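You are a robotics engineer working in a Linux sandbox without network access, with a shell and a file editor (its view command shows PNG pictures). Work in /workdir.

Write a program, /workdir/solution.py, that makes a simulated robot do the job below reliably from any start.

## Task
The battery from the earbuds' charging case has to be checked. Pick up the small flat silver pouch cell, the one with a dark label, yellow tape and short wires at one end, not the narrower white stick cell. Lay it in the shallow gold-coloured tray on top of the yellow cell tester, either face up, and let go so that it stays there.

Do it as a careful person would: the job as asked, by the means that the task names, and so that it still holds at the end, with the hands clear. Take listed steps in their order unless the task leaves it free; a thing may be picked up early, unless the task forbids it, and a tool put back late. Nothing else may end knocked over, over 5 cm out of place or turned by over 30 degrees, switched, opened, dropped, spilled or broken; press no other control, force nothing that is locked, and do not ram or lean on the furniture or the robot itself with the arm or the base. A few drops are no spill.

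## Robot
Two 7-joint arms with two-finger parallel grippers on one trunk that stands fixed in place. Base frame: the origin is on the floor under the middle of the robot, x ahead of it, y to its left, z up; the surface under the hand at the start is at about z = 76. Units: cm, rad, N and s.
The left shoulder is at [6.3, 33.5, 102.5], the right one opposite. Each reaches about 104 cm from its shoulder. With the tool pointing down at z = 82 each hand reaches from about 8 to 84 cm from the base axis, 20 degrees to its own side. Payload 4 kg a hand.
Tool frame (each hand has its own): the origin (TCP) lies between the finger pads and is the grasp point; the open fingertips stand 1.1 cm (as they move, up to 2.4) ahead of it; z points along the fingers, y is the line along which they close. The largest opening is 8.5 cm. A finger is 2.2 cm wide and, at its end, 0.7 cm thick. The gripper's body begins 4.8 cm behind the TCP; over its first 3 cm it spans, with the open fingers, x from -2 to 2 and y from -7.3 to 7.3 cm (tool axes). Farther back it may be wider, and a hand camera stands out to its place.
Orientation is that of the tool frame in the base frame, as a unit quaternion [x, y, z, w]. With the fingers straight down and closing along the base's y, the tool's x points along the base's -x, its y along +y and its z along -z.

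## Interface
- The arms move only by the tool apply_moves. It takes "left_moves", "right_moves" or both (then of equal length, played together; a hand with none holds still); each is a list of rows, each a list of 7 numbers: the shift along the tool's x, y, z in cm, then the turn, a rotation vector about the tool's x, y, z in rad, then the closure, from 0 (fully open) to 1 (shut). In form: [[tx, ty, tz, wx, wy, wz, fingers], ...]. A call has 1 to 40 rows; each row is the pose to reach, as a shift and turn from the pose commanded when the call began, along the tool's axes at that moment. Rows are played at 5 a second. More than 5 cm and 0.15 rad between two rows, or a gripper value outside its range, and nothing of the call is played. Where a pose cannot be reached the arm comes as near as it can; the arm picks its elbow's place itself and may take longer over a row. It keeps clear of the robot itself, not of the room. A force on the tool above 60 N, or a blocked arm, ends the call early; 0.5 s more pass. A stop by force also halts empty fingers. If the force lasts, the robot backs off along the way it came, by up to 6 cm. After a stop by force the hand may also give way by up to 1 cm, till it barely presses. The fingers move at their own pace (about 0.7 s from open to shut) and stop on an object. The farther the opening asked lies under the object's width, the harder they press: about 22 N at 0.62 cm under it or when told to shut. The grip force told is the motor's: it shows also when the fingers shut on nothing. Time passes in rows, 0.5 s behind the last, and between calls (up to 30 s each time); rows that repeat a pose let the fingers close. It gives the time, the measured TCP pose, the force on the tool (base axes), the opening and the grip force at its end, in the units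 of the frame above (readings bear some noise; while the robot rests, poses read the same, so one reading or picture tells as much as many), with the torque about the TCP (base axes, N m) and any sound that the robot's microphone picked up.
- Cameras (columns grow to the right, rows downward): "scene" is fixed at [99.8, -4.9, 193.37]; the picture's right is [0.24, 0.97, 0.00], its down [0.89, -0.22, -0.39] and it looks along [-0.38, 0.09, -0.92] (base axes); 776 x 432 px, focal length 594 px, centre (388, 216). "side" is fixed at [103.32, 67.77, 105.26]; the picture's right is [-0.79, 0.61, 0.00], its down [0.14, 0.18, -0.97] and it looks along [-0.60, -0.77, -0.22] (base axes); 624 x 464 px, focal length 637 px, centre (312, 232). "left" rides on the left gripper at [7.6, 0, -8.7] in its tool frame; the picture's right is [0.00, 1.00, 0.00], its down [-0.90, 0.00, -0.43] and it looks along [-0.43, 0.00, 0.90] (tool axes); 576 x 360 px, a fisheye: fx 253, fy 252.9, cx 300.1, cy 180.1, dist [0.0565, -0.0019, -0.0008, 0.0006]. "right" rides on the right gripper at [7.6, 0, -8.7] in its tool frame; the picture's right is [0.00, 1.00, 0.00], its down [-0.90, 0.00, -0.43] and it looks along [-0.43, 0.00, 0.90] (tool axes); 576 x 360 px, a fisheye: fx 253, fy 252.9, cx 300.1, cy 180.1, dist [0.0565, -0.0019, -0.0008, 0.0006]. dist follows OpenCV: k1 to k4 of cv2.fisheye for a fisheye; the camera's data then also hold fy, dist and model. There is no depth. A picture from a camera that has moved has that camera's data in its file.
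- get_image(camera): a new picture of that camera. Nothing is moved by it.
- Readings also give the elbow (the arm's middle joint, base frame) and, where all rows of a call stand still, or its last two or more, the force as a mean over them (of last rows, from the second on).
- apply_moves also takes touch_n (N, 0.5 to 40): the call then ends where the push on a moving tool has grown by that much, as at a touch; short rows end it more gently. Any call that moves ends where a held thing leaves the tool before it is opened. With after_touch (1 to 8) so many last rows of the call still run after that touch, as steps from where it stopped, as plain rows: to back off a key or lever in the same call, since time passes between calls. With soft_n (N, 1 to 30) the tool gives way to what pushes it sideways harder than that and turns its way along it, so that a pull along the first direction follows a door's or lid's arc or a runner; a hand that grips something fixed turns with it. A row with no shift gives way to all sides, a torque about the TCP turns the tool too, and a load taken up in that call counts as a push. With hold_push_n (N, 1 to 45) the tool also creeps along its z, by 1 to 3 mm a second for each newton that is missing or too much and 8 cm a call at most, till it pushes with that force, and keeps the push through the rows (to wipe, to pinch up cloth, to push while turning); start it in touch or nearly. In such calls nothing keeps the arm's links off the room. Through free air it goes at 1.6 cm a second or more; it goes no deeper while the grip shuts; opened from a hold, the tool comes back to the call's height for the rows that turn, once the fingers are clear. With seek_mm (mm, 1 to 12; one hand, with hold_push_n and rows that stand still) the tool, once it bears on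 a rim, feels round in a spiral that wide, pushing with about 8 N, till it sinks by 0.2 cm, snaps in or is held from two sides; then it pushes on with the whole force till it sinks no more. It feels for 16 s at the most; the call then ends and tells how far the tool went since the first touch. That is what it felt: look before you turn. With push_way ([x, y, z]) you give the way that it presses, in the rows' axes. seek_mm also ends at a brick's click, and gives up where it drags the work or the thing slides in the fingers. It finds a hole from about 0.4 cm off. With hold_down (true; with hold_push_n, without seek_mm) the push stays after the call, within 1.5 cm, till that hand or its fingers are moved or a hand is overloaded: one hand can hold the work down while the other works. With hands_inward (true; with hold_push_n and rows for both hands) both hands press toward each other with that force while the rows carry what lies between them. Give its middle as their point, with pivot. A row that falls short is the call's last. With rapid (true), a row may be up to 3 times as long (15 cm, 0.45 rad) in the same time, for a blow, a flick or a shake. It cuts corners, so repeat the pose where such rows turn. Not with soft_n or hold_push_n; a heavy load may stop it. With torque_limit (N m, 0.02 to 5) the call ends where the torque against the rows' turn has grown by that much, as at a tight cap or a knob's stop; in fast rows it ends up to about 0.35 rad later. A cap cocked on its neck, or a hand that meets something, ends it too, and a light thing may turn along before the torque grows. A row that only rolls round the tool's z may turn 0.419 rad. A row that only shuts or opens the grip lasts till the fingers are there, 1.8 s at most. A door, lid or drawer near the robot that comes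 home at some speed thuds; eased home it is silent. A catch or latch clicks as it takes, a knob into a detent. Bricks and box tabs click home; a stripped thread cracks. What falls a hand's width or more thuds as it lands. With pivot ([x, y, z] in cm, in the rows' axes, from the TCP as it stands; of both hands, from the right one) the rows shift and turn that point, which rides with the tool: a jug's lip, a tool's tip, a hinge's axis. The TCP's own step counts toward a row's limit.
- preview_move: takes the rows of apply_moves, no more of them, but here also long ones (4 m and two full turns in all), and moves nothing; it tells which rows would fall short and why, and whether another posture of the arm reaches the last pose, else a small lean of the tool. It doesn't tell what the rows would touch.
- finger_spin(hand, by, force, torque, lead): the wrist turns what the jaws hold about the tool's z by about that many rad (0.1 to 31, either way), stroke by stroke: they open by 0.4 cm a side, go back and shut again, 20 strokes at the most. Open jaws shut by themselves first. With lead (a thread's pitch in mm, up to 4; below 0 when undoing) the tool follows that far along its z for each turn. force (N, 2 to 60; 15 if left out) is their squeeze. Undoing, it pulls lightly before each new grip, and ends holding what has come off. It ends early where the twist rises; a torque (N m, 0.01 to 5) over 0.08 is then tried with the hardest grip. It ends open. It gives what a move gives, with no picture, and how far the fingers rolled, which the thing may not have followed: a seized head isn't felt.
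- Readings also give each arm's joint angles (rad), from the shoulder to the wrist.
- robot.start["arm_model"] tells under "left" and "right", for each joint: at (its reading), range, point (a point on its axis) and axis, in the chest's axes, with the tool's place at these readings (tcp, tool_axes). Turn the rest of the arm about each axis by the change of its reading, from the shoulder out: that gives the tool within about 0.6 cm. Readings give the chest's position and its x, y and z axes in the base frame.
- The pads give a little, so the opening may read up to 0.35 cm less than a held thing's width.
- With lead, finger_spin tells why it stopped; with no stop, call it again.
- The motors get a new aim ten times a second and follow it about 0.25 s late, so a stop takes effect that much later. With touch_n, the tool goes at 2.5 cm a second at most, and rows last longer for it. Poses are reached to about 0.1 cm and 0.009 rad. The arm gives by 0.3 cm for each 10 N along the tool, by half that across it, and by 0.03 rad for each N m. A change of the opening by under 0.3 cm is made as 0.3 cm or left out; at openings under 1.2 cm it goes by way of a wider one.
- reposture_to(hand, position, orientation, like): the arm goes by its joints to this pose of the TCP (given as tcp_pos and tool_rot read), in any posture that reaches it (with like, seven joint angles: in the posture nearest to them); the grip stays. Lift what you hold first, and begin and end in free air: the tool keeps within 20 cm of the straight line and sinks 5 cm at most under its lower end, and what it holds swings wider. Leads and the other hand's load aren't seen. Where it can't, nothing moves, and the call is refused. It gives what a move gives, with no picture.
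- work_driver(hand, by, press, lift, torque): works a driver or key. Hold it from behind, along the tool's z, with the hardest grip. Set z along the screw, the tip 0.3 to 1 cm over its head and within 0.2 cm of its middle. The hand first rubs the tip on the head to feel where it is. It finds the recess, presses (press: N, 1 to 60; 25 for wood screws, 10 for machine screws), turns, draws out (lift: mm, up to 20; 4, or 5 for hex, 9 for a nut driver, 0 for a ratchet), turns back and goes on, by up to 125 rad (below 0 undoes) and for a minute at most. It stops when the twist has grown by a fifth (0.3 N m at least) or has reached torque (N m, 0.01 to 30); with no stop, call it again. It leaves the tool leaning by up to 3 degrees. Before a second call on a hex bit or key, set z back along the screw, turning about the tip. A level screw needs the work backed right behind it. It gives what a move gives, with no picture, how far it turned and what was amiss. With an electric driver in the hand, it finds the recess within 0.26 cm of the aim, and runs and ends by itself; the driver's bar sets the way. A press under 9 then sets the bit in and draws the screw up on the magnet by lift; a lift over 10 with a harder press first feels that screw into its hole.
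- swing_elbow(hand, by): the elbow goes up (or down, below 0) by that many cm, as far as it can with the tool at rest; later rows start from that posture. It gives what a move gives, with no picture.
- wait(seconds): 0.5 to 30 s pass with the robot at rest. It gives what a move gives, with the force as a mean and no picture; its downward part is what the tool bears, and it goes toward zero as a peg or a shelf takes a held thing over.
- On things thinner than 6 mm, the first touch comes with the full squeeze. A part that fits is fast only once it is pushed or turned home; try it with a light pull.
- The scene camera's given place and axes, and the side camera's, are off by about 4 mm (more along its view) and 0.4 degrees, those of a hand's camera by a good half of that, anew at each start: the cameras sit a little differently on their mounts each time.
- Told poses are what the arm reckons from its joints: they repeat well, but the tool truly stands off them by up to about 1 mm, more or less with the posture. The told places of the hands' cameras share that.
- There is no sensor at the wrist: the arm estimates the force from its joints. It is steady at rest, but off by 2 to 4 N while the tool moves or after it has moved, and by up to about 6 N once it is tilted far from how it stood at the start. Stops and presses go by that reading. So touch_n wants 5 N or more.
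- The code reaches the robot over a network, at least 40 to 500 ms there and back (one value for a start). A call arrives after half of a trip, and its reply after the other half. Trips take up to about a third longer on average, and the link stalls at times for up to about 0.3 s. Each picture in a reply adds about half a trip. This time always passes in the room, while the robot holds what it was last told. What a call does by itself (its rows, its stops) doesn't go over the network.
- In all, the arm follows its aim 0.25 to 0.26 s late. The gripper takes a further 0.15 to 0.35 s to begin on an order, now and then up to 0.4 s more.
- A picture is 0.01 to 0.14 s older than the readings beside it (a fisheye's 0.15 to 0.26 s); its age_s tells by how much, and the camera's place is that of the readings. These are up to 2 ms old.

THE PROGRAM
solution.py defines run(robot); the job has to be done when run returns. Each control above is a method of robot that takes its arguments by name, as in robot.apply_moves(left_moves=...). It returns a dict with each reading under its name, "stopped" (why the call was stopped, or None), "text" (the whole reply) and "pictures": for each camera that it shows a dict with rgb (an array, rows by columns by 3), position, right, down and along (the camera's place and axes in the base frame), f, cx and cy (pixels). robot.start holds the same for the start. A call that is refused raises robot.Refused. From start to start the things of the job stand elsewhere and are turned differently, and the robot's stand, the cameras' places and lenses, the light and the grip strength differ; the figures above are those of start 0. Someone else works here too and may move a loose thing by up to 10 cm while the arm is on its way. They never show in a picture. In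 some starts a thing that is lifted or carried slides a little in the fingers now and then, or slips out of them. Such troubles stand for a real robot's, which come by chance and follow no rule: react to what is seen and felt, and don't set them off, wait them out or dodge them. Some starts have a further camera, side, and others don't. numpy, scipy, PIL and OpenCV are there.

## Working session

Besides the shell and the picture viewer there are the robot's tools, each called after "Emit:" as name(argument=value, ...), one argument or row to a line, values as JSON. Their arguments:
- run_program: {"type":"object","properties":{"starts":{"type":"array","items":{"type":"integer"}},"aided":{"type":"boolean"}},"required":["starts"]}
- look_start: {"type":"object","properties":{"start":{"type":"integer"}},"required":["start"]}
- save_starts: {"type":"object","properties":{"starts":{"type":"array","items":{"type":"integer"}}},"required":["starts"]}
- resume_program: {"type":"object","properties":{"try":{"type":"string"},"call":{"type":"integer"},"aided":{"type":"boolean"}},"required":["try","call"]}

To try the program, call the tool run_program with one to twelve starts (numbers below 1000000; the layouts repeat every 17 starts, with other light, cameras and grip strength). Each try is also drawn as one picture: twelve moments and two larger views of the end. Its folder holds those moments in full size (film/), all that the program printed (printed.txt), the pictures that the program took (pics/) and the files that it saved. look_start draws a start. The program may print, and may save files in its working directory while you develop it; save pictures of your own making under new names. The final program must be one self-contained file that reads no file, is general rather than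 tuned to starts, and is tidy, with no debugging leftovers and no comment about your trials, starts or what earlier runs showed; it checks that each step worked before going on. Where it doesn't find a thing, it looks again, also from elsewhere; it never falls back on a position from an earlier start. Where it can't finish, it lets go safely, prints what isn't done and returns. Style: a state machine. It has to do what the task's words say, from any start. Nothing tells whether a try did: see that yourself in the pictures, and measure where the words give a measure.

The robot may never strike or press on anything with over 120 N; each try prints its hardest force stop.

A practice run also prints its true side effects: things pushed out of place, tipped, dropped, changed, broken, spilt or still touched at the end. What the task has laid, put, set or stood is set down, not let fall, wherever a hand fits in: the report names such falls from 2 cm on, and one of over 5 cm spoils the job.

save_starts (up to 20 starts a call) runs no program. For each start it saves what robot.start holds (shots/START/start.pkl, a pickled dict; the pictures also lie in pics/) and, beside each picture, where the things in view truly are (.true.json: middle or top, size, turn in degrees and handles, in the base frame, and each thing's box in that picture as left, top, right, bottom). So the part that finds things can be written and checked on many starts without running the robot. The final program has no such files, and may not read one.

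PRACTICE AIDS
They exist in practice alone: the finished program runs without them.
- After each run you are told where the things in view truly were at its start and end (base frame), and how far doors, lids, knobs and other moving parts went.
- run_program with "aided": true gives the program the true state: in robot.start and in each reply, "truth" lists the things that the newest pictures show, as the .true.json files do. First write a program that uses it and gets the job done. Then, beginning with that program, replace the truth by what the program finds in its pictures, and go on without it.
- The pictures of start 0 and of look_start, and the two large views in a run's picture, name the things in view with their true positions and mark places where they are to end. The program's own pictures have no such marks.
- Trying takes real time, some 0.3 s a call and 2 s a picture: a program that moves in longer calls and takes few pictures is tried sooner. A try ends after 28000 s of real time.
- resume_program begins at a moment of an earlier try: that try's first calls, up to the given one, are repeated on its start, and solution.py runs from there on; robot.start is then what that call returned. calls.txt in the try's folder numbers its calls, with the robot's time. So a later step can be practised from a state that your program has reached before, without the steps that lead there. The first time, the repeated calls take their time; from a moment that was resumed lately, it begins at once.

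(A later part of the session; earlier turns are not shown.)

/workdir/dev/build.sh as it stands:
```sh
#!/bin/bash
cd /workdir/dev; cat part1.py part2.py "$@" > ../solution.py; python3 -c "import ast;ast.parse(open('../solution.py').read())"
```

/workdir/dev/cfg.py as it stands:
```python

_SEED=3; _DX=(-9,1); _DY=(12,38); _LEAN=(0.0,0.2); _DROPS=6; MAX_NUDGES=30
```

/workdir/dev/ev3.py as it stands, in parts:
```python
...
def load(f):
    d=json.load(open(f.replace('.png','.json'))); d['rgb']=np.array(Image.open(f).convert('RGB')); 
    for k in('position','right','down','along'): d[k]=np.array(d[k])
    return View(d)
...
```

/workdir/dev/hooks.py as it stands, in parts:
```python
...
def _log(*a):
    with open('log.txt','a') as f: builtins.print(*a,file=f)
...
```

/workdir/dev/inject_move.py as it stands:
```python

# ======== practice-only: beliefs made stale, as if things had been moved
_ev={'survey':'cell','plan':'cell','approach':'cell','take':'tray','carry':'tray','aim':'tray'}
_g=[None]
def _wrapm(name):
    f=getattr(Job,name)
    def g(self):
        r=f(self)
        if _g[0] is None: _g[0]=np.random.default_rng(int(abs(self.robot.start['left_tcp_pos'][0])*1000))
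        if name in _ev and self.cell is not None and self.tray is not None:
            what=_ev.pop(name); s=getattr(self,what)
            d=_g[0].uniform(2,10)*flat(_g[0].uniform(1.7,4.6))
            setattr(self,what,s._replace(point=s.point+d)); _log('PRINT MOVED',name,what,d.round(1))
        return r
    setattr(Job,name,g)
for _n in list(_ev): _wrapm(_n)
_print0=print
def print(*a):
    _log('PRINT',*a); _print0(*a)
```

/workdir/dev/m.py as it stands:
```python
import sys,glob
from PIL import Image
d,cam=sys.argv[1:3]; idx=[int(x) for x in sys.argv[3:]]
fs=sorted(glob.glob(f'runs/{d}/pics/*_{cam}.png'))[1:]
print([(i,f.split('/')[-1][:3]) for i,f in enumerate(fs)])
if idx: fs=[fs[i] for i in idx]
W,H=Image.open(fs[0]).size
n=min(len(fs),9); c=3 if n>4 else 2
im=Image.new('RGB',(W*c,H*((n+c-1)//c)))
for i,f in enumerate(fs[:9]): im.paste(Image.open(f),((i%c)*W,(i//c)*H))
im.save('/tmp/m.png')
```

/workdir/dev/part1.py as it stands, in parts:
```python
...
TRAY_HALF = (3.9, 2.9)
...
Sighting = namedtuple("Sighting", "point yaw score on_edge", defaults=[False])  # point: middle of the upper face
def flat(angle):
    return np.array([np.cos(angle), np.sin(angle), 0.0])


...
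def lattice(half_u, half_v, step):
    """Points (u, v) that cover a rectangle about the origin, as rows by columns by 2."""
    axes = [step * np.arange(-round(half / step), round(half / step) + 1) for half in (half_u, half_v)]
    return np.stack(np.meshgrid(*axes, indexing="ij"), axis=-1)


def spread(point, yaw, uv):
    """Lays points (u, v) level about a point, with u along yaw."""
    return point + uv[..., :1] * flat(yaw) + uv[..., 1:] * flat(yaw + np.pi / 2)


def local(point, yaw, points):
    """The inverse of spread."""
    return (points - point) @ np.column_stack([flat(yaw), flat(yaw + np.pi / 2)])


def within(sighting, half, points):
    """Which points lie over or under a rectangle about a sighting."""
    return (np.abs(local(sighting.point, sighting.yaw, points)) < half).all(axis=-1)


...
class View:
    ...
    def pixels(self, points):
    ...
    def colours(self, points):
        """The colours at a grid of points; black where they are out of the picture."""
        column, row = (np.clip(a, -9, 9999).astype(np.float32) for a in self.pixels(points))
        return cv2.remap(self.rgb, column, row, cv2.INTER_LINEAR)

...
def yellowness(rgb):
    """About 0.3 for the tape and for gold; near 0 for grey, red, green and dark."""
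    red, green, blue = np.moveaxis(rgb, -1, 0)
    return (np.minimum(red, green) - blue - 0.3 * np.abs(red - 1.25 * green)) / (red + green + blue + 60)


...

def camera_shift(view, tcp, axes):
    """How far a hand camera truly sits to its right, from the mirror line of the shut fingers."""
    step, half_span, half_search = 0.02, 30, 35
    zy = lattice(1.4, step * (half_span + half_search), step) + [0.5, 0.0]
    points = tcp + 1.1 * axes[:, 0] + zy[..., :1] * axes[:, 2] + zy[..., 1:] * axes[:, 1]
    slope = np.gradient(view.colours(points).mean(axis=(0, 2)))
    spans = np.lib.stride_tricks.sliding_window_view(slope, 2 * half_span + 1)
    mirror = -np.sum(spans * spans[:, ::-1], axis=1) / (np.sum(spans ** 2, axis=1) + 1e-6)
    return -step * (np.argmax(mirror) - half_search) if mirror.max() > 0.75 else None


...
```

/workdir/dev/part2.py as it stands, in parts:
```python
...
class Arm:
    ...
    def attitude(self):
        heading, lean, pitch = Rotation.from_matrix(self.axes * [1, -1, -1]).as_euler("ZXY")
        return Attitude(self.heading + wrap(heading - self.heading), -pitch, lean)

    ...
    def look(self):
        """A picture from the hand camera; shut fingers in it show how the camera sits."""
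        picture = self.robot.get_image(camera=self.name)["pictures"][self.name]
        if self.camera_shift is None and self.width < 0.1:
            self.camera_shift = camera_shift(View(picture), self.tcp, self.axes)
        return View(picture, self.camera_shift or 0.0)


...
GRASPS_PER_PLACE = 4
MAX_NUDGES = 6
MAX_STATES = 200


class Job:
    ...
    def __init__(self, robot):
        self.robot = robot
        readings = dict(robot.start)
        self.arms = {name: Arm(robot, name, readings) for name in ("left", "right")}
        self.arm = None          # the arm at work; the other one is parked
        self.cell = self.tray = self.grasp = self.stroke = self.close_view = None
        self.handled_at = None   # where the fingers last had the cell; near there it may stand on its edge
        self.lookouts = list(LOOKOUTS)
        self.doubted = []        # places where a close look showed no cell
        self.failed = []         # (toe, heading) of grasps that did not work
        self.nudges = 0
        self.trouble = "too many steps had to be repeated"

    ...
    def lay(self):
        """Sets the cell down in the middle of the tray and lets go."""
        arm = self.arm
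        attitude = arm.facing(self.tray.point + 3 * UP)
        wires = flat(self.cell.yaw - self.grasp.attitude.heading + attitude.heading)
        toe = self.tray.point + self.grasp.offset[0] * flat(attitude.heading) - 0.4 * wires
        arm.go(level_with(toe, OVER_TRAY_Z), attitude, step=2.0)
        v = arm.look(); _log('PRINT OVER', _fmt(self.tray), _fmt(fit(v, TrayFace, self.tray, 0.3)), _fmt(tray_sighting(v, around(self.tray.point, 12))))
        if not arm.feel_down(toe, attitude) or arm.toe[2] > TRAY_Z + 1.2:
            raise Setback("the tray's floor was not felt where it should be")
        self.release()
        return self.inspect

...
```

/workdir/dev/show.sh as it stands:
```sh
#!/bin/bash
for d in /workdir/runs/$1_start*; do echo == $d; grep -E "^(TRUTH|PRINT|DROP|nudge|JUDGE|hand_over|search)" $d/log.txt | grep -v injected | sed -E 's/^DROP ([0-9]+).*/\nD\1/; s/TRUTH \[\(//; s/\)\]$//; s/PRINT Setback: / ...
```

Emit:
run_program(
  starts=[8,12,16],
  aided=true,
)

```text
start 8: the program ran to its end; ended at 56 s after 35 calls; force stops 0; side effects: none; picture: runs/016_start8/film.png
truly, at the start (base frame, cm): pouch cell middle [77.4, 18.3, 76.4], turned -97.0 degrees; cell tester tray top [81.5, -13.0, 80.7], turned -90.0 degrees; blue charging case lid middle [71.4, 29.3, 77.4], turned to -0.0 degrees (shut 0.0, open 105.0); silicone ear tip middle [73.0, -21.0, 76.3], turned -98.0 degrees; earbud charging case middle [73.8, 29.4, 77.4], turned 93.0 degrees; charging circuit board middle [74.5, -30.5, 76.2], turned -104.0 degrees; tweezer leaf middle [77.8, 27.7, 76.5], turned to 3.0 degrees (shut 0.0, open 3.0); tweezers middle [77.0, 27.5, 76.2], turned -152.0 degrees; steel prying pick middle [79.5, 23.2, 76.3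], turned 1.0 degrees; cell tester middle [81.5, -13.0, 78.6], turned -90.0 degrees; cleaning brush middle [71.0, 3.1, 76.7], turned -88.0 degrees; torn rubber mat middle [79.8, 24.7, 76.1], turned -90.0 degrees; charging circuit board middle [81.0, -31.5, 76.2], turned -82.0 degrees; precision screwdriver middle [74.6, 1.9, 76.4], turned 76.0 degrees; pliers handle middle [81.5, 15.6, 76.5], turned to -0.0 degrees (shut 0.0, open 25.0); rubber band middle [73.9, 47.1, 76.4]
truly, at the end (base frame, cm): pouch cell middle [81.8, -13.3, 81.0], turned -32.0 degrees; cell tester tray top [81.5, -13.0, 80.7], turned -90.0 degrees; cleaning brush middle [71.0, 3.1, 76.7], turned -88.0 degrees; precision screwdriver middle [74.6, 1.9, 76.4], turned 76.0 degrees; metal spudger middle [77.2, 1.5, 76.2], turned -102.0 degrees; cell tester middle [81.5, -13.0, 78.6], turned -90.0 degrees; white earbud middle [83.2, 8.6, 76.7], turned 162.0 degrees; silicone ear tip middle [73.0, -21.0, 76.3], turned -98.0 degrees; silicone ear tip middle [82.6, 10.1, 76.5], turned 162.0 degrees; cleaning cloth middle [86.9, 0.4, 77.2], its own corners [[83.3, 7.0, 76.3], [82.8, 6.4, 76.9], [81.1, 5.9, 77.2], [83.3, 7.0, 78.0]], 28% lying open; pliers handle middle [81.5, 15.6, 76.5], turned to -0.0 degrees (shut 0.0, open 25.0); nipper pliers middle [85.7, 15.8, 76.8], turned -101.0 degrees; precision screwdriver middle [85.7, 12.5, 76.4], turned -171.0 degrees; white charging case lid middle [97.4, -8.4, 86.3], turned to -0.0 degrees (shut 0.0, open 105.0); steel prying pick middle [79.5, 23.2, 76.3], turned 1.0 degrees; charging circuit board middle [74.5, -30.5, 76.2], turned -104.0 degrees
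truly, parts that move: blue charging case lid turns from 0 (shut) to 105 (open) degrees: -0 at the start, -0 to -0 on the way, -0 at the end; tweezer leaf turns from 0 (shut) to 3 (open) degrees: 3 at the start, 3 to 3 on the way, 3 at the end; pliers handle turns from 0 (shut) to 25 (open) degrees: -0 at the start, -0 to -0 on the way, -0 at the end; white charging case lid turns from 0 (shut) to 105 (open) degrees: -0 at the start, -0 to -0 on the way, -0 at the end; cell test button slides from 0 (shut) to 2 (open) mm: -0 at the start, -0 to -0 on the way, -0 at the end; soldering heat dial turns from 0 (shut) to 270 (open) degrees: 0 at the start, 0 to 0 on the way, 0 at the end
Done: the pouch cell lies in the tester's tray.

start 12: the program ran to its end; ended at 49 s after 35 calls; force stops 0; side effects: none; picture: runs/016_start12/film.png
truly, at the start (base frame, cm): pouch cell middle [65.3, 18.0, 76.4], turned 101.0 degrees; cell tester tray top [71.5, -13.0, 80.7], turned -90.0 degrees; blue charging case lid middle [61.4, 29.3, 77.4], turned to -0.0 degrees (shut 0.0, open 105.0); silicone ear tip middle [63.0, -21.0, 76.3], turned -98.0 degrees; earbud charging case middle [63.8, 29.4, 77.4], turned 93.0 degrees; charging circuit board middle [64.5, -30.5, 76.2], turned -104.0 degrees; cell test button middle [68.0, -15.9, 78.4], slid to -0.0 (shut 0.0, open 0.2); tweezer leaf middle [67.8, 27.7, 76.5], turned to 3.0 degrees (shut 0.0, open 3.0); tweezers middle [67.0, 27.5, 76.2], turned -152.0 degrees; steel prying pick middle [69.5, 23.2, 76.3], turned 1.0 degrees; cell tester middle [71.5, -13.0, 78.6], turned -90.0 degrees; torn rubber mat middle [69.8, 24.7, 76.1], turned -90.0 degrees; charging circuit board middle [71.0,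 -31.5, 76.2], turned -82.0 degrees; earbud circuit board middle [74.0, 29.6, 77.3], turned 75.0 degrees; opened earbud middle [73.6, 30.2, 76.7], turned 75.0 degrees; pliers handle middle [71.5, 15.6, 76.5], turned to -0.0 degrees (shut 0.0, open 25.0)
truly, at the end (base frame, cm): pouch cell middle [71.3, -12.9, 81.0], turned 144.0 degrees; cell tester tray top [71.5, -13.0, 80.7], turned -90.0 degrees; cleaning brush middle [61.0, 3.1, 76.7], turned -88.0 degrees; precision screwdriver middle [64.6, 1.9, 76.4], turned 76.0 degrees; metal spudger middle [67.2, 1.5, 76.2], turned -102.0 degrees; cell tester middle [71.5, -13.0, 78.6], turned -90.0 degrees; white earbud middle [73.2, 8.6, 76.7], turned 162.0 degrees; silicone ear tip middle [72.6, 10.1, 76.5], turned 162.0 degrees; silicone ear tip middle [63.0, -21.0, 76.3], turned -98.0 degrees; cleaning cloth middle [76.9, 0.4, 77.2], its own corners [[73.3, 7.0, 76.3], [72.8, 6.4, 76.9], [71.1, 5.9, 77.2], [73.3, 7.0, 78.0]], 28% lying open; pliers handle middle [71.5, 15.6, 76.5], turned to -0.0 degrees (shut 0.0, open 25.0); nipper pliers middle [75.7, 15.8, 76.8], turned -101.0 degrees; precision screwdriver middle [75.7, 12.5, 76.4], turned -171.0 degrees; charging circuit board middle [64.5, -30.5, 76.2], turned -104.0 degrees; white charging case lid middle [87.4, -8.4, 86.3], turned to -0.0 degrees (shut 0.0, open 105.0); steel prying pick middle [69.5, 23.2, 76.3], turned 1.0 degrees
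truly, parts that move: blue charging case lid turns from 0 (shut) to 105 (open) degrees: -0 at the start, -0 to -0 on the way, -0 at the end; cell test button slides from 0 (shut) to 2 (open) mm: -0 at the start, -0 to -0 on the way, -0 at the end; tweezer leaf turns from 0 (shut) to 3 (open) degrees: 3 at the start, 3 to 3 on the way, 3 at the end; pliers handle turns from 0 (shut) to 25 (open) degrees: -0 at the start, -0 to -0 on the way, -0 at the end; white charging case lid turns from 0 (shut) to 105 (open) degrees: -0 at the start, -0 to -0 on the way, -0 at the end; soldering heat dial turns from 0 (shut) to 270 (open) degrees: 0 at the start, 0 to 0 on the way, 0 at the end
Done: the pouch cell lies in the tester's tray.

start 16: the program ran to its end; ended at 50 s after 36 calls; force stops 0; side effects: none; picture: runs/016_start16/film.png
truly, at the start (base frame, cm): pouch cell middle [67.3, 21.2, 76.4], turned -162.0 degrees; cell tester tray top [71.5, -8.0, 80.7], turned -90.0 degrees; blue charging case lid middle [61.4, 34.3, 77.4], turned to -0.0 degrees (shut 0.0, open 105.0); earbud charging case middle [63.8, 34.4, 77.4], turned 93.0 degrees; tweezer leaf middle [67.8, 32.7, 76.5], turned to 3.0 degrees (shut 0.0, open 3.0); tweezers middle [67.0, 32.5, 76.2], turned -152.0 degrees; steel prying pick middle [69.5, 28.2, 76.3], turned 1.0 degrees; torn rubber mat middle [69.8, 29.7, 76.1], turned -90.0 degrees; pliers handle middle [71.5, 20.6, 76.5], turned to -0.0 degrees (shut 0.0, open 25.0); cleaning brush middle [61.0, 8.1, 76.7], turned -88.0 degrees; earbud circuit board middle [74.1, 34.6, 77.3], turned 75.0 degrees; opened earbud middle [73.6, 35.2, 76.7], turned 75.0 degrees; cotton wad middle [82.6, 24.5, 85.4]; silicone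 ear tip middle [72.6, 15.1, 76.5], turned 162.0 degrees; white earbud middle [73.2, 13.6, 76.7], turned 162.0 degrees; nipper pliers middle [75.7, 20.8, 76.8], turned -101.0 degrees
truly, at the end (base frame, cm): pouch cell middle [71.5, -7.9, 81.0], turned 148.0 degrees; cell tester tray top [71.5, -8.0, 80.7], turned -90.0 degrees; cleaning brush middle [61.0, 8.1, 76.7], turned -88.0 degrees; precision screwdriver middle [64.6, 6.9, 76.4], turned 76.0 degrees; metal spudger middle [67.2, 6.4, 76.2], turned -102.0 degrees; cell tester middle [71.5, -8.0, 78.6], turned -90.0 degrees; white earbud middle [73.2, 13.6, 76.7], turned 162.0 degrees; silicone ear tip middle [63.0, -16.0, 76.3], turned -98.0 degrees; silicone ear tip middle [72.6, 15.1, 76.5], turned 162.0 degrees; cleaning cloth middle [76.9, 5.4, 77.2], its own corners [[73.3, 11.9, 76.3], [72.8, 11.4, 76.9], [71.1, 10.9, 77.2], [73.3, 12.0, 78.0]], 28% lying open; pliers handle middle [71.5, 20.6, 76.5], turned to -0.0 degrees (shut 0.0, open 25.0); nipper pliers middle [75.7, 20.8, 76.8], turned -101.0 degrees; precision screwdriver middle [75.7, 17.5, 76.4], turned -171.0 degrees; white charging case lid middle [87.4, -3.4, 86.3], turned to -0.0 degrees (shut 0.0, open 105.0); charging circuit board middle [64.5, -25.5, 76.2], turned -104.0 degrees; steel prying pick middle [69.5, 28.2, 76.3], turned 1.0 degrees
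truly, parts that move: blue charging case lid turns from 0 (shut) to 105 (open) degrees: -0 at the start, -0 to -0 on the way, -0 at the end; tweezer leaf turns from 0 (shut) to 3 (open) degrees: 3 at the start, 3 to 3 on the way, 3 at the end; pliers handle turns from 0 (shut) to 25 (open) degrees: -0 at the start, -0 to -0 on the way, -0 at the end; white charging case lid turns from 0 (shut) to 105 (open) degrees: -0 at the start, -0 to -0 on the way, -0 at the end; cell test button slides from 0 (shut) to 2 (open) mm: -0 at the start, -0 to -0 on the way, -0 at the end; soldering heat dial turns from 0 (shut) to 270 (open) degrees: 0 at the start, 0 to 0 on the way, 0 at the end
Done: the pouch cell lies in the tester's tray.
```

```bash
cd /workdir; grep OVER runs/016*/log.txt; python3 dev/m.py 016_start8 left 4 5 6 7
```

```text
runs/016_start12/log.txt:PRINT OVER ([71.85, -13.27, 80.7], 89, 0.51) ([71.9, -13.15, 80.7], 91, 0.15) None
runs/016_start16/log.txt:PRINT OVER ([71.73, -7.99, 80.7], 90, 0.45) ([71.71, -8.07, 80.7], 91, 0.17) None
runs/016_start8/log.txt:PRINT OVER ([81.55, -13.1, 80.7], 90, 0.38) ([81.42, -12.98, 80.7], 89, 0.18) None
[(0, '007'), (1, '012'), (2, '015'), (3, '017'), (4, '029'), (5, '032'), (6, '039'), (7, '042')]
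```

View /tmp/m.png

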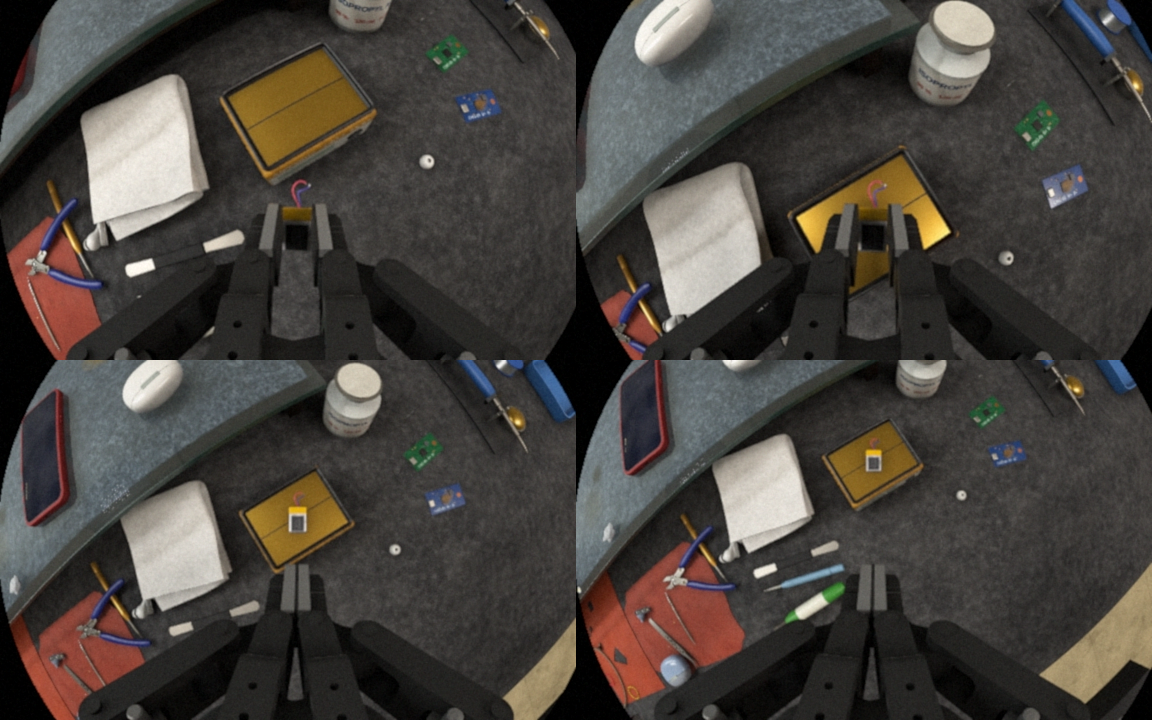

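```bash
cd /workdir/dev; cat > ev4.py <<'E'
from ev3 import *
def match(view, tray):
    points = spread(tray.point, tray.yaw, lattice(*np.add(TRAY_HALF, 2.0), 0.25))
    far = view.pixels(points)[1] < view.data["cy"] + 20
    gold, floor = yellowness(view.colours(points)) > 0.1, within(tray, TRAY_HALF, points)
    return (gold & floor & far).sum() / max(((gold | floor) & far).sum(),1)
def match2(view, tray, heading):
    points = spread(tray.point, tray.yaw, lattice(*np.add(TRAY_HALF, 2.0), 0.25))
    far = local(tray.point, heading, points)[..., 0] > 1.2
    gold, floor = yellowness(view.colours(points)) > 0.1, within(tray, TRAY_HALF, points)
    return (gold & floor & far).sum() / max(((gold | floor) & far).sum(),1)
for s,t in((8,(81.55,-13.1)),(12,(71.85,-13.27)),(16,(71.73,-7.99))):
    f=sorted(glob.glob(f'/workdir/runs/016_start{s}/pics/*_left.png'))[-3]; v=load(f)
    h=np.arctan2(t[1]-33.5,t[0]-6.3)
    for r in(0,1,1.5,2,3):
        print(s,r,[ (round(match(v,S),2),round(match2(v,S,h),2)) for a in range(0,360,60)[:1 if r==0 else 6] for S in [Sighting(np.array([*t,80.7])+r*flat(np.radians(a)),np.pi/2,1)]])
E
python3 ev4.py | sed 's/np.float64//g; s/(\([0-9.]*\))/\1/g'
```

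```text
8 0 [(0.78, 0.79)]
8 1 [(0.53, 0.46), (0.57, 0.59), (0.43, 0.47), (0.4, 0.46), (0.48, 0.5), (0.56, 0.49)]
8 1.5 [(0.43, 0.31), (0.43, 0.46), (0.27, 0.31), (0.3, 0.37), (0.36, 0.38), (0.45, 0.32)]
8 2 [(0.37, 0.2), (0.32, 0.35), (0.13, 0.19), (0.17, 0.3), (0.27, 0.29), (0.37, 0.18)]
8 3 [(0.27, 0.04), (0.2, 0.22), (0.02, 0.1), (0.02, 0.25), (0.18, 0.19), (0.28, 0.03)]
12 0 [(0.74, 0.67)]
12 1 [(0.72, 0.72), (0.51, 0.5), (0.3, 0.24), (0.36, 0.32), (0.44, 0.45), (0.64, 0.63)]
12 1.5 [(0.58, 0.54), (0.45, 0.44), (0.17, 0.13), (0.22, 0.23), (0.33, 0.35), (0.58, 0.53)]
12 2 [(0.47, 0.38), (0.35, 0.38), (0.07, 0.08), (0.14, 0.19), (0.26, 0.31), (0.46, 0.34)]
12 3 [(0.33, 0.15), (0.19, 0.27), (0.0, 0.08), (0.01, 0.23), (0.13, 0.17), (0.34, 0.12)]
16 0 [(0.7, 0.67)]
16 1 [(0.75, 0.74), (0.51, 0.5), (0.29, 0.27), (0.31, 0.31), (0.42, 0.45), (0.61, 0.59)]
16 1.5 [(0.59, 0.54), (0.5, 0.5), (0.15, 0.14), (0.18, 0.23), (0.31, 0.35), (0.62, 0.56)]
16 2 [(0.48, 0.38), (0.39, 0.39), (0.06, 0.07), (0.09, 0.2), (0.24, 0.3), (0.51, 0.38)]
16 3 [(0.35, 0.14), (0.24, 0.28), (0.0, 0.07), (0.0, 0.29), (0.12, 0.17), (0.36, 0.14)]
```

```bash
cd /workdir/dev; python3 - <<'E'
p=open('part1.py').read()
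a='def camera_shift(view'
p=p.replace(a,'''def tray_under_hand(view, tray, heading):
    """Whether gold is seen just where the tray's far part should be; the fingers hide the rest."""
    points = spread(tray.point, tray.yaw, lattice(*np.add(TRAY_HALF, 2.0), 0.25))
    far = local(tray.point, heading, points)[..., 0] > 1.2
    gold, floor = yellowness(view.colours(points))[far] > 0.1, within(tray, TRAY_HALF, points)[far]
    return np.sum(gold & floor) > 0.4 * np.sum(gold | floor)


'''+a)
open('part1.py','w').write(p)
p=open('part2.py').read()
def rep(a,b):
    global p
    assert a in p, a
    p=p.replace(a,b)
i=p.index("        v = arm.look(); _log("); j=p.index("\n",i)+1
p=p[:i]+'''        if self.new_aims < MAX_NEW_AIMS and not tray_under_hand(arm.look(), self.tray, attitude.heading):
            self.new_aims += 1
            return self.aim
'''+p[j:]
rep("        self.nudges = 0\n","        self.nudges = self.new_aims = 0\n")
rep("MAX_NUDGES = 6\n","MAX_NUDGES = 6\nMAX_NEW_AIMS = 2\n")
open('part2.py','w').write(p)
E
./build.sh hooks.py inject_move.py
```

```text
(no output)
```

Emit:
run_program(
  starts=[1,14],
  aided=true,
)

```text
start 1: the program ran to its end; ended at 87 s after 63 calls; force stops 0; side effects: none; picture: runs/017_start1/film.png
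truly, at the start (base frame, cm): pouch cell middle [71.8, 19.2, 76.4], turned -164.0 degrees; cell tester tray top [76.5, -13.0, 80.7], turned -90.0 degrees; blue charging case lid middle [66.4, 29.3, 77.4], turned to -0.0 degrees (shut 0.0, open 105.0); earbud charging case middle [68.8, 29.4, 77.4], turned 93.0 degrees; silicone ear tip middle [68.0, -21.0, 76.3], turned -98.0 degrees; tweezer leaf middle [72.8, 27.7, 76.5], turned to 3.0 degrees (shut 0.0, open 3.0); cell test button middle [73.0, -15.9, 78.4], slid to -0.0 (shut 0.0, open 0.2); tweezers middle [72.0, 27.5, 76.2], turned -152.0 degrees; steel prying pick middle [74.5, 23.2, 76.3], turned 1.0 degrees; charging circuit board middle [69.5, -30.5, 76.2], turned -104.0 degrees; torn rubber mat middle [74.8, 24.7, 76.1], turned -90.0 degrees; cell tester middle [76.5, -13.0, 78.6], turned -90.0 degrees; cleaning brush middle [66.0, 3.1, 76.7], turned -88.0 degrees; rubber band middle [68.9, 47.0, 76.4]; pliers handle middle [76.5, 15.6, 76.5], turned to -0.0 degrees (shut 0.0, open 25.0); rubber band middle [68.2, 48.5, 76.3]
truly, at the end (base frame, cm): pouch cell middle [76.5, -12.9, 81.0], turned 147.0 degrees; cell tester tray top [76.5, -13.0, 80.7], turned -90.0 degrees; cleaning brush middle [66.0, 3.1, 76.7], turned -88.0 degrees; precision screwdriver middle [69.6, 1.9, 76.4], turned 76.0 degrees; metal spudger middle [72.2, 1.4, 76.2], turned -102.0 degrees; cell tester middle [76.5, -13.0, 78.6], turned -90.0 degrees; white earbud middle [78.2, 8.6, 76.7], turned 162.0 degrees; silicone ear tip middle [68.0, -21.0, 76.3], turned -98.0 degrees; silicone ear tip middle [77.6, 10.1, 76.5], turned 162.0 degrees; cleaning cloth middle [81.9, 0.4, 77.2], its own corners [[78.3, 6.9, 76.3],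 [77.8, 6.4, 76.9], [76.1, 5.9, 77.2], [78.3, 7.0, 78.0]], 28% lying open; pliers handle middle [76.5, 15.6, 76.5], turned to -0.0 degrees (shut 0.0, open 25.0); nipper pliers middle [80.7, 15.8, 76.8], turned -100.0 degrees; precision screwdriver middle [80.7, 12.5, 76.4], turned -171.0 degrees; white charging case lid middle [92.4, -8.4, 86.3], turned to -0.0 degrees (shut 0.0, open 105.0); steel prying pick middle [74.5, 23.2, 76.3], turned 1.0 degrees; cotton wad middle [87.6, 19.5, 85.4]
truly, parts that move: blue charging case lid turns from 0 (shut) to 105 (open) degrees: -0 at the start, -0 to -0 on the way, -0 at the end; tweezer leaf turns from 0 (shut) to 3 (open) degrees: 3 at the start, 3 to 3 on the way, 3 at the end; cell test button slides from 0 (shut) to 2 (open) mm: -0 at the start, -0 to -0 on the way, -0 at the end; pliers handle turns from 0 (shut) to 25 (open) degrees: -0 at the start, -0 to -0 on the way, -0 at the end; white charging case lid turns from 0 (shut) to 105 (open) degrees: -0 at the start, -0 to -0 on the way, -0 at the end; soldering heat dial turns from 0 (shut) to 270 (open) degrees: 0 at the start, 0 to 0 on the way, 0 at the end
Setback: the cell is no longer where it was
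Setback: the fingers did not close on the cell
Done: the pouch cell lies in the tester's tray.

start 14: the program ran to its end; ended at 109 s after 63 calls; force stops 0; side effects: none; picture: runs/017_start14/film.png
truly, at the start (base frame, cm): pouch cell middle [72.5, 20.2, 76.4], turned 105.0 degrees; cell tester tray top [76.5, -13.0, 80.7], turned -90.0 degrees; silicone ear tip middle [68.0, -21.0, 76.3], turned -98.0 degrees; cell test button middle [73.0, -15.9, 78.4], slid to -0.0 (shut 0.0, open 0.2); charging circuit board middle [69.5, -30.5, 76.2], turned -104.0 degrees; cell tester middle [76.5, -13.0, 78.6], turned -90.0 degrees; cleaning brush middle [66.0, 3.1, 76.7], turned -88.0 degrees; precision screwdriver middle [69.6, 1.9, 76.4], turned 76.0 degrees; blue charging case lid middle [66.4, 29.3, 77.4], turned to -0.0 degrees (shut 0.0, open 105.0); earbud charging case middle [68.8, 29.4, 77.4], turned 93.0 degrees; metal spudger middle [72.2, 1.4, 76.2], turned -102.0 degrees; charging circuit board middle [76.0, -31.5, 76.2], turned -82.0 degrees; tweezer leaf middle [72.8, 27.7, 76.5], turned to 3.0 degrees (shut 0.0, open 3.0); tweezers middle [72.0, 27.5, 76.2], turned -152.0 degrees; steel prying pick middle [74.5, 23.2, 76.3], turned 1.0 degrees; alcohol dispenser middle [84.5, -25.0, 79.9], turned -90.0 degrees
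truly, at the end (base frame, cm): pouch cell middle [76.2, -12.9, 81.0], turned 146.0 degrees; cell tester tray top [76.5, -13.0, 80.7], turned -90.0 degrees; cleaning brush middle [66.0, 3.1, 76.7], turned -88.0 degrees; precision screwdriver middle [69.6, 1.9, 76.4], turned 76.0 degrees; metal spudger middle [72.2, 1.4, 76.2], turned -102.0 degrees; cell tester middle [76.5, -13.0, 78.6], turned -90.0 degrees; white earbud middle [78.2, 8.6, 76.7], turned 162.0 degrees; silicone ear tip middle [68.0, -21.0, 76.3], turned -98.0 degrees; silicone ear tip middle [77.6, 10.1, 76.5], turned 162.0 degrees; cleaning cloth middle [81.9, 0.4, 77.2], its own corners [[78.3, 6.9, 76.3], [77.8, 6.4, 76.9], [76.1, 5.9, 77.2], [78.3, 7.0, 78.0]], 28% lying open; pliers handle middle [76.5, 15.6, 76.5], turned to -0.0 degrees (shut 0.0, open 25.0); nipper pliers middle [80.7, 15.8, 76.8], turned -101.0 degrees; precision screwdriver middle [80.7, 12.5, 76.4], turned -171.0 degrees; white charging case lid middle [92.4, -8.4, 86.3], turned to -0.0 degrees (shut 0.0, open 105.0); steel prying pick middle [74.5, 23.2, 76.3], turned 1.0 degrees; cotton wad middle [87.6, 19.5, 85.4]
truly, parts that move: cell test button slides from 0 (shut) to 2 (open) mm: -0 at the start, -0 to -0 on the way, -0 at the end; blue charging case lid turns from 0 (shut) to 105 (open) degrees: -0 at the start, -0 to -0 on the way, -0 at the end; tweezer leaf turns from 0 (shut) to 3 (open) degrees: 3 at the start, 3 to 3 on the way, 3 at the end; pliers handle turns from 0 (shut) to 25 (open) degrees: -0 at the start, -0 to -0 on the way, -0 at the end; white charging case lid turns from 0 (shut) to 105 (open) degrees: -0 at the start, -0 to -0 on the way, -0 at the end; soldering heat dial turns from 0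 (shut) to 270 (open) degrees: 0 at the start, 0 to 0 on the way, 0 at the end
Setback: the cell is no longer where it was
Setback: a finger came down on something
Done: the pouch cell lies in the tester's tray.
```

```bash
cd /workdir; for d in runs/017*; do grep -v "^ " $d/log.txt | cut -d' ' -f1 | tr '\n' ' '; echo; done; cd dev; echo '
_SEED=5; _DX=(-5.5,-3.5); _DY=(-4,6); _LEAN=(0.0,0.2); _DROPS=7; MAX_NUDGES=30' > cfg.py; ./build.sh hooks.py inject_drop.py cfg.py
```

```text
search survey PRINT inspect plan PRINT approach PRINT recover inspect inspect plan approach PRINT take PRINT recover inspect inspect plan approach take PRINT carry PRINT aim PRINT lay aim aim lay inspect plan PRINT withdraw 
search survey PRINT inspect inspect plan PRINT approach PRINT recover inspect inspect plan approach PRINT take PRINT recover inspect inspect plan approach take PRINT carry PRINT aim PRINT lay aim aim lay inspect plan PRINT withdraw 
```

Emit:
run_program(
  starts=[4,8,15],
  aided=true,
)

```text
start 4: the program ran to its end; ended at 222 s after 110 calls; force stops 0; side effects: none; picture: runs/018_start4/film.png
truly, at the start (base frame, cm): pouch cell middle [70.0, 20.5, 76.4], turned -122.0 degrees; cell tester tray top [76.5, -13.0, 80.7], turned -90.0 degrees; silicone ear tip middle [68.0, -21.0, 76.3], turned -98.0 degrees; charging circuit board middle [69.5, -30.5, 76.2], turned -104.0 degrees; cell test button middle [73.0, -15.9, 78.4], slid to -0.0 (shut 0.0, open 0.2); blue charging case lid middle [66.4, 29.3, 77.4], turned to -0.0 degrees (shut 0.0, open 105.0); charging circuit board middle [76.0, -31.5, 76.2], turned -82.0 degrees; earbud charging case middle [68.8, 29.4, 77.4], turned 93.0 degrees; cell tester middle [76.5,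 -13.0, 78.6], turned -90.0 degrees; tweezer leaf middle [72.8, 27.7, 76.5], turned to 3.0 degrees (shut 0.0, open 3.0); tweezers middle [72.0, 27.5, 76.2], turned -152.0 degrees; alcohol dispenser middle [84.5, -25.0, 79.9], turned -90.0 degrees; length of solder wire middle [82.1, -35.2, 76.0], turned -80.0 degrees; steel prying pick middle [74.5, 23.2, 76.3], turned 1.0 degrees; torn rubber mat middle [74.8, 24.7, 76.1], turned -90.0 degrees; precision screwdriver middle [69.6, 1.9, 76.4], turned 76.0 degrees
truly, at the end (base frame, cm): pouch cell middle [71.6, -14.3, 77.9], turned 136.0 degrees; cell tester tray top [76.5, -13.0, 80.7], turned -90.0 degrees; silicone ear tip middle [68.0, -21.0, 76.3], turned -98.0 degrees; cell test button middle [73.0, -15.9, 78.4], slid to -0.0 (shut 0.0, open 0.2); cell tester middle [76.5, -13.0, 78.6], turned -90.0 degrees; charging circuit board middle [69.5, -30.5, 76.2], turned -104.0 degrees; cleaning brush middle [66.0, 3.1, 76.7], turned -88.0 degrees; precision screwdriver middle [69.6, 1.9, 76.4], turned 76.0 degrees; metal spudger middle [72.2, 1.4, 76.2], turned -102.0 degrees; charging circuit board middle [76.0, -31.5, 76.2], turned -82.0 degrees; alcohol dispenser middle [84.5, -25.0, 79.9], turned -90.0 degrees; blue charging case lid middle [66.4, 29.3, 77.4], turned to -0.0 degrees (shut 0.0, open 105.0); cleaning cloth middle [81.9, 0.4, 77.2], its own corners [[78.3, 6.9, 76.3], [77.8, 6.4, 76.9], [76.1, 5.9, 77.2], [78.3, 7.0, 78.0]], 28% lying open; rubber band middle [68.2, 48.5, 76.3]; rubber band middle [68.9, 47.0, 76.4]; earbud charging case middle [68.8, 29.4, 77.4], turned 93.0 degrees
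truly, parts that move: cell test button slides from 0 (shut) to 2 (open) mm: -0 at the start, -0 to -0 on the way, -0 at the end; blue charging case lid turns from 0 (shut) to 105 (open) degrees: -0 at the start, -0 to -0 on the way, -0 at the end; tweezer leaf turns from 0 (shut) to 3 (open) degrees: 3 at the start, 3 to 3 on the way, 3 at the end; pliers handle turns from 0 (shut) to 25 (open) degrees: -0 at the start, -0 to -0 on the way, -0 at the end; white charging case lid turns from 0 (shut) to 105 (open) degrees: -0 at the start, -0 to -0 on the way, -0 at the end; soldering station switch turns from -24 (shut) to 24 (open) degrees: -24 at the start, -24 to -24 on the way, -24 at the end; soldering heat dial turns from 0 (shut) to 270 (open) degrees: 0 at the start, 0 to 0 on the way, 0 at the end
Not done: the pouch cell was not seen lying in the tray, because the cell was not found within reach.

start 8: the program ran to its end; ended at 309 s after 181 calls; force stops 0; side effects: none; picture: runs/018_start8/film.png
truly, at the start (base frame, cm): pouch cell middle [77.4, 18.3, 76.4], turned -97.0 degrees; cell tester tray top [81.5, -13.0, 80.7], turned -90.0 degrees; blue charging case lid middle [71.4, 29.3, 77.4], turned to -0.0 degrees (shut 0.0, open 105.0); silicone ear tip middle [73.0, -21.0, 76.3], turned -98.0 degrees; earbud charging case middle [73.8, 29.4, 77.4], turned 93.0 degrees; charging circuit board middle [74.5, -30.5, 76.2], turned -104.0 degrees; tweezer leaf middle [77.8, 27.7, 76.5], turned to 3.0 degrees (shut 0.0, open 3.0); tweezers middle [77.0, 27.5, 76.2], turned -152.0 degrees; steel prying pick middle [79.5, 23.2, 76.3], turned 1.0 degrees; cell tester middle [81.5, -13.0, 78.6], turned -90.0 degrees; cleaning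 brush middle [71.0, 3.1, 76.7], turned -88.0 degrees; torn rubber mat middle [79.8, 24.7, 76.1], turned -90.0 degrees; charging circuit board middle [81.0, -31.5, 76.2], turned -82.0 degrees; precision screwdriver middle [74.6, 1.9, 76.4], turned 76.0 degrees; pliers handle middle [81.5, 15.6, 76.5], turned to -0.0 degrees (shut 0.0, open 25.0); rubber band middle [73.9, 47.1, 76.4]
truly, at the end (base frame, cm): pouch cell middle [81.5, -13.0, 81.0], turned -166.0 degrees; cell tester tray top [81.5, -13.0, 80.7], turned -90.0 degrees; silicone ear tip middle [73.0, -21.0, 76.3], turned -98.0 degrees; cell test button middle [78.0, -15.9, 78.4], slid to -0.0 (shut 0.0, open 0.2); charging circuit board middle [74.5, -30.5, 76.2], turned -104.0 degrees; cell tester middle [81.5, -13.0, 78.6], turned -90.0 degrees; cleaning brush middle [71.0, 3.1, 76.7], turned -88.0 degrees; precision screwdriver middle [74.6, 1.9, 76.4], turned 76.0 degrees; charging circuit board middle [81.0, -31.5, 76.2], turned -82.0 degrees; metal spudger middle [77.2, 1.5, 76.2], turned -102.0 degrees; alcohol dispenser middle [89.5, -25.0, 79.9], turned -90.0 degrees; length of solder wire middle [87.1, -35.1, 76.0], turned -80.0 degrees; cleaning cloth middle [86.9, 0.4, 77.2], its own corners [[83.3, 7.0, 76.3], [82.8, 6.4, 76.9], [81.1, 5.9, 77.2], [83.3, 7.0, 78.0]], 28% lying open; blue charging case lid middle [71.4, 29.3, 77.4], turned to -0.0 degrees (shut 0.0, open 105.0); white charging case lid middle [97.4, -8.4, 86.3], turned to -0.0 degrees (shut 0.0, open 105.0); rubber band middle [73.2, 48.6, 76.3]
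truly, parts that move: blue charging case lid turns from 0 (shut) to 105 (open) degrees: -0 at the start, -0 to -0 on the way, -0 at the end; tweezer leaf turns from 0 (shut) to 3 (open) degrees: 3 at the start, 3 to 3 on the way, 3 at the end; pliers handle turns from 0 (shut) to 25 (open) degrees: -0 at the start, -0 to -0 on the way, -0 at the end; white charging case lid turns from 0 (shut) to 105 (open) degrees: -0 at the start, -0 to -0 on the way, -0 at the end; cell test button slides from 0 (shut) to 2 (open) mm: -0 at the start, -0 to -0 on the way, -0 at the end
Done: the pouch cell lies in the tester's tray.

start 15: the program ran to its end; ended at 510 s after 273 calls; force stops 0; side effects: none; picture: runs/018_start15/film.png
truly, at the start (base frame, cm): pouch cell middle [69.4, 22.2, 76.4], turned -172.0 degrees; cell tester tray top [76.5, -8.0, 80.7], turned -90.0 degrees; silicone ear tip middle [68.0, -16.0, 76.3], turned -98.0 degrees; charging circuit board middle [69.5, -25.5, 76.2], turned -104.0 degrees; cell test button middle [73.0, -10.9, 78.4], slid to -0.0 (shut 0.0, open 0.2); charging circuit board middle [76.0, -26.5, 76.2], turned -82.0 degrees; blue charging case lid middle [66.4, 34.3, 77.4], turned to -0.0 degrees (shut 0.0, open 105.0); cell tester middle [76.5, -8.0, 78.6], turned -90.0 degrees; earbud charging case middle [68.8, 34.4, 77.4], turned 93.0 degrees; cleaning brush middle [66.0, 8.1, 76.7], turned -88.0 degrees; tweezer leaf middle [72.8, 32.7, 76.5], turned to 3.0 degrees (shut 0.0, open 3.0); alcohol dispenser middle [84.5, -20.0, 79.9], turned -90.0 degrees; tweezers middle [72.0, 32.5, 76.2], turned -152.0 degrees; precision screwdriver middle [69.6, 6.9, 76.4], turned 76.0 degrees; steel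 prying pick middle [74.5, 28.2, 76.3], turned 1.0 degrees; torn rubber mat middle [74.8, 29.7, 76.1], turned -90.0 degrees
truly, at the end (base frame, cm): pouch cell middle [77.0, -8.2, 81.0], turned -161.0 degrees; cell tester tray top [77.1, -8.1, 80.7], turned -90.0 degrees; silicone ear tip middle [68.0, -16.0, 76.3], turned -98.0 degrees; cell test button middle [73.7, -11.0, 78.4], slid to -0.0 (shut 0.0, open 0.2); charging circuit board middle [69.5, -25.5, 76.2], turned -104.0 degrees; cell tester middle [77.1, -8.1, 78.6], turned -90.0 degrees; charging circuit board middle [76.0, -26.5, 76.2], turned -82.0 degrees; cleaning brush middle [66.0, 8.1, 76.7], turned -88.0 degrees; precision screwdriver middle [69.6, 6.9, 76.4], turned 76.0 degrees; alcohol dispenser middle [84.5, -20.0, 79.9], turned -90.0 degrees; blue charging case lid middle [66.4, 34.3, 77.4], turned to -0.0 degrees (shut 0.0, open 105.0); metal spudger middle [72.2, 6.5, 76.2], turned -102.0 degrees; earbud charging case middle [68.8, 34.4, 77.4], turned 93.0 degrees; length of solder wire middle [82.1, -30.1, 76.0], turned -80.0 degrees; rubber band middle [68.9, 52.1, 76.4]; rubber band middle [68.2, 53.6, 76.3]
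truly, parts that move: cell test button slides from 0 (shut) to 2 (open) mm: -0 at the start, -0 to -0 on the way, -0 at the end; blue charging case lid turns from 0 (shut) to 105 (open) degrees: -0 at the start, -0 to -0 on the way, -0 at the end; tweezer leaf turns from 0 (shut) to 3 (open) degrees: 3 at the start, 3 to 3 on the way, 3 at the end; pliers handle turns from 0 (shut) to 25 (open) degrees: -0 at the start, -0 to -0 on the way, -0 at the end; white charging case lid turns from 0 (shut) to 105 (open) degrees: -0 at the start, -0 to -0 on the way, -0 at the end; soldering heat dial turns from 0 (shut) to 270 (open) degrees: 0 at the start, 0 to 0 on the way, 0 at the end
Done: the pouch cell lies in the tester's tray.
```

```bash
cd /workdir; dev/show.sh 018; grep -h "^plan" runs/018*/log.txt | sed 's/.*tray//' | cut -c1-80
```

```text
== /workdir/runs/018_start15
search
D1|[71.5, -2.3, 76.3], -62.0, 180, [76.0, 76.5]
D2|[69.0, -7.2, 76.3], -144.0, 0, [76.0, 76.5]
D3|[70.9, -5.7, 76.3], 168.0, 0, [76.0, 76.5]|NUDGE|!the left hand did not get where it was sent|NUDGE|!the left hand did not get where it was sent|NUDGE|!the left hand did not get where it was sent|NUDGE|!the left hand did not get where it was sent|NUDGE|!the left hand did not get where it was sent|NUDGE|!the left hand did not 
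D4|[72.2, -8.3, 76.3], 106.0, 0, [76.0, 76.5]|NUDGE
D5|[71.6, -7.7, 76.3], 81.0, 180, [76.0, 76.5]
D6|[68.7, -6.8, 76.3], 1.0, 180, [76.0, 76.5]
D7|[71.0, -11.4, 76.3], -152.0, 0, [76.0, 76.5]|JUDGE True [ 0.19 -0.52] 108|PRINT Done: the pouch cell lies in the tester's tray.|

== /workdir/runs/018_start4
search
D1|[70.3, -13.4, 76.3], 113.0, 0, [76.0, 76.5]
D2|[70.2, -13.4, 76.3], 23.0, 180, [76.0, 76.5]
D3|[71.6, -14.3, 77.9], 136.0, 90, [76.0, 79.8]|search|search|search|search|search|search|search|PRINT Not done: the pouch cell was not seen lying in the tray, because the cell was not found within reach.|

== /workdir/runs/018_start8
search
D1|[74.4, -7.4, 76.3], 147.0, 180, [76.0, 76.5]
D2|[77.6, -10.0, 81.5], 172.0, 180, [81.2, 81.7]|JUDGE False [2.89 3.24] 83|!the cell is not seen between the fingers|JUDGE False [2.92 3.22] 82
D3|[75.5, -11.5, 76.3], 118.0, 180, [76.0, 76.5]
D4|[75.2, -14.6, 76.3], 140.0, 0, [76.0, 76.5]
D5|[73.8, -15.2, 76.3], 34.0, 180, [76.0, 76.5]
D6|[76.9, -7.9, 76.8], -3.0, 90, [76.0, 77.6]|NUDGE
D7|[74.3, -12.7, 76.3], -106.0, 180, [76.0, 76.5]|JUDGE True [ 0.21 -0.63] 105|PRINT Done: the pouch cell lies in the tester's tray.|

  ('left', array([ 7., 25.,  0.]), array([-0.3,  0. ]), 2.38, np.float64(-0.04))
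  ('left', array([-62.,  25.,   0.]), array([-0.3,  0. ]), 2.38, np.float64(-0.0
  ('left', array([35., 25., -2.]), array([-0.3,  0. ]), 2.38, np.float64(-0.04))
  
  
  
  
  
  
  
  
  
  
  ('left', array([-13.,  33.,   0.]), array([-0.7, -0.2]), 2.38, np.float64(-0.0
  ('left', array([-12.,  25.,   0.]), array([-0.7, -0.2]), 2.38, np.float64(-0.0
  ('left', array([-12.,  25.,   0.]), array([-0.7, -0.2]), 2.38, np.float64(-0.0
  ('left', array([-12.,  25.,   0.]), array([-0.7, -0.2]), 2.38, np.float64(-0.0
  ('left', array([-12.,  25.,   0.]), array([-0.7, -0.2]), 2.38, np.float64(-0.0
  ('left', array([-15.,  25.,   0.]), array([-0.7, -0.2]), 2.38, np.float64(-0.0
  
  ('right', array([16., 33.,  0.]), array([-0.7,  0. ]), 3.2199999999999998, np.
  ('right', array([-9., 25.,  0.]), array([-0.7, -0.2]), 3.2199999999999998, np.
  ('right', array([ 1., 25.,  0.]), array([-0.3,  0. ]), 2.38, np.float64(-0.06)
  ('right', array([28., 33.,  0.]), array([-0.7,  0. ]), 2.38, np.float64(-0.06)
  ('right', array([28., 33.,  0.]), array([-0.7,  0. ]), 2.38, np.float64(-0.06)
  ('left', array([58., 25.,  0.]), array([-0.3,  0. ]), 2.38, np.float64(-0.0))
  ('left', array([-67.,  33.,   5.]), array([-0.7, -0.2]), 2.38, np.float64(-0.0
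  ('left', array([23., 33.,  0.]), array([-0.3,  0. ]), 2.38, np.float64(-0.0))
  ('left', array([-97.,  25.,   5.]), array([-0.3,  0. ]), 2.38, np.float64(0.24
  ('left', array([-33.,  25.,   0.]), array([-0.3,  0. ]), 2.38, np.float64(0.24
  ('left', array([-8., 33.,  0.]), array([ 0.5, -0.1]), 2.13, np.float64(0.24))
  ('left', array([-8., 33.,  0.]), array([ 0.5, -0.1]), 2.13, np.float64(0.24))
  ('right', array([28., 33.,  0.]), array([-0.7,  0.2]), 3.2199999999999998, np.
  ('right', array([-40.,  25.,   0.]), array([-0.7,  0. ]), 2.38, np.float64(0.0
  ('right', array([33., 25.,  0.]), array([-0.3,  0. ]), 2.38, np.float64(0.08))
  ('right', array([33., 25.,  0.]), array([-0.3,  0. ]), 2.38, np.float64(0.08))
  ('right', array([-3., 33.,  0.]), array([-0.7,  0. ]), 2.38, np.float64(0.08))
  ('right', array([74., 15., -5.]), array([-0.7,  0.2]), 2.38, np.float64(0.08))
  ('right', array([74., 15., -5.]), array([-0.7,  0.2]), 2.38, np.float64(0.08))
```

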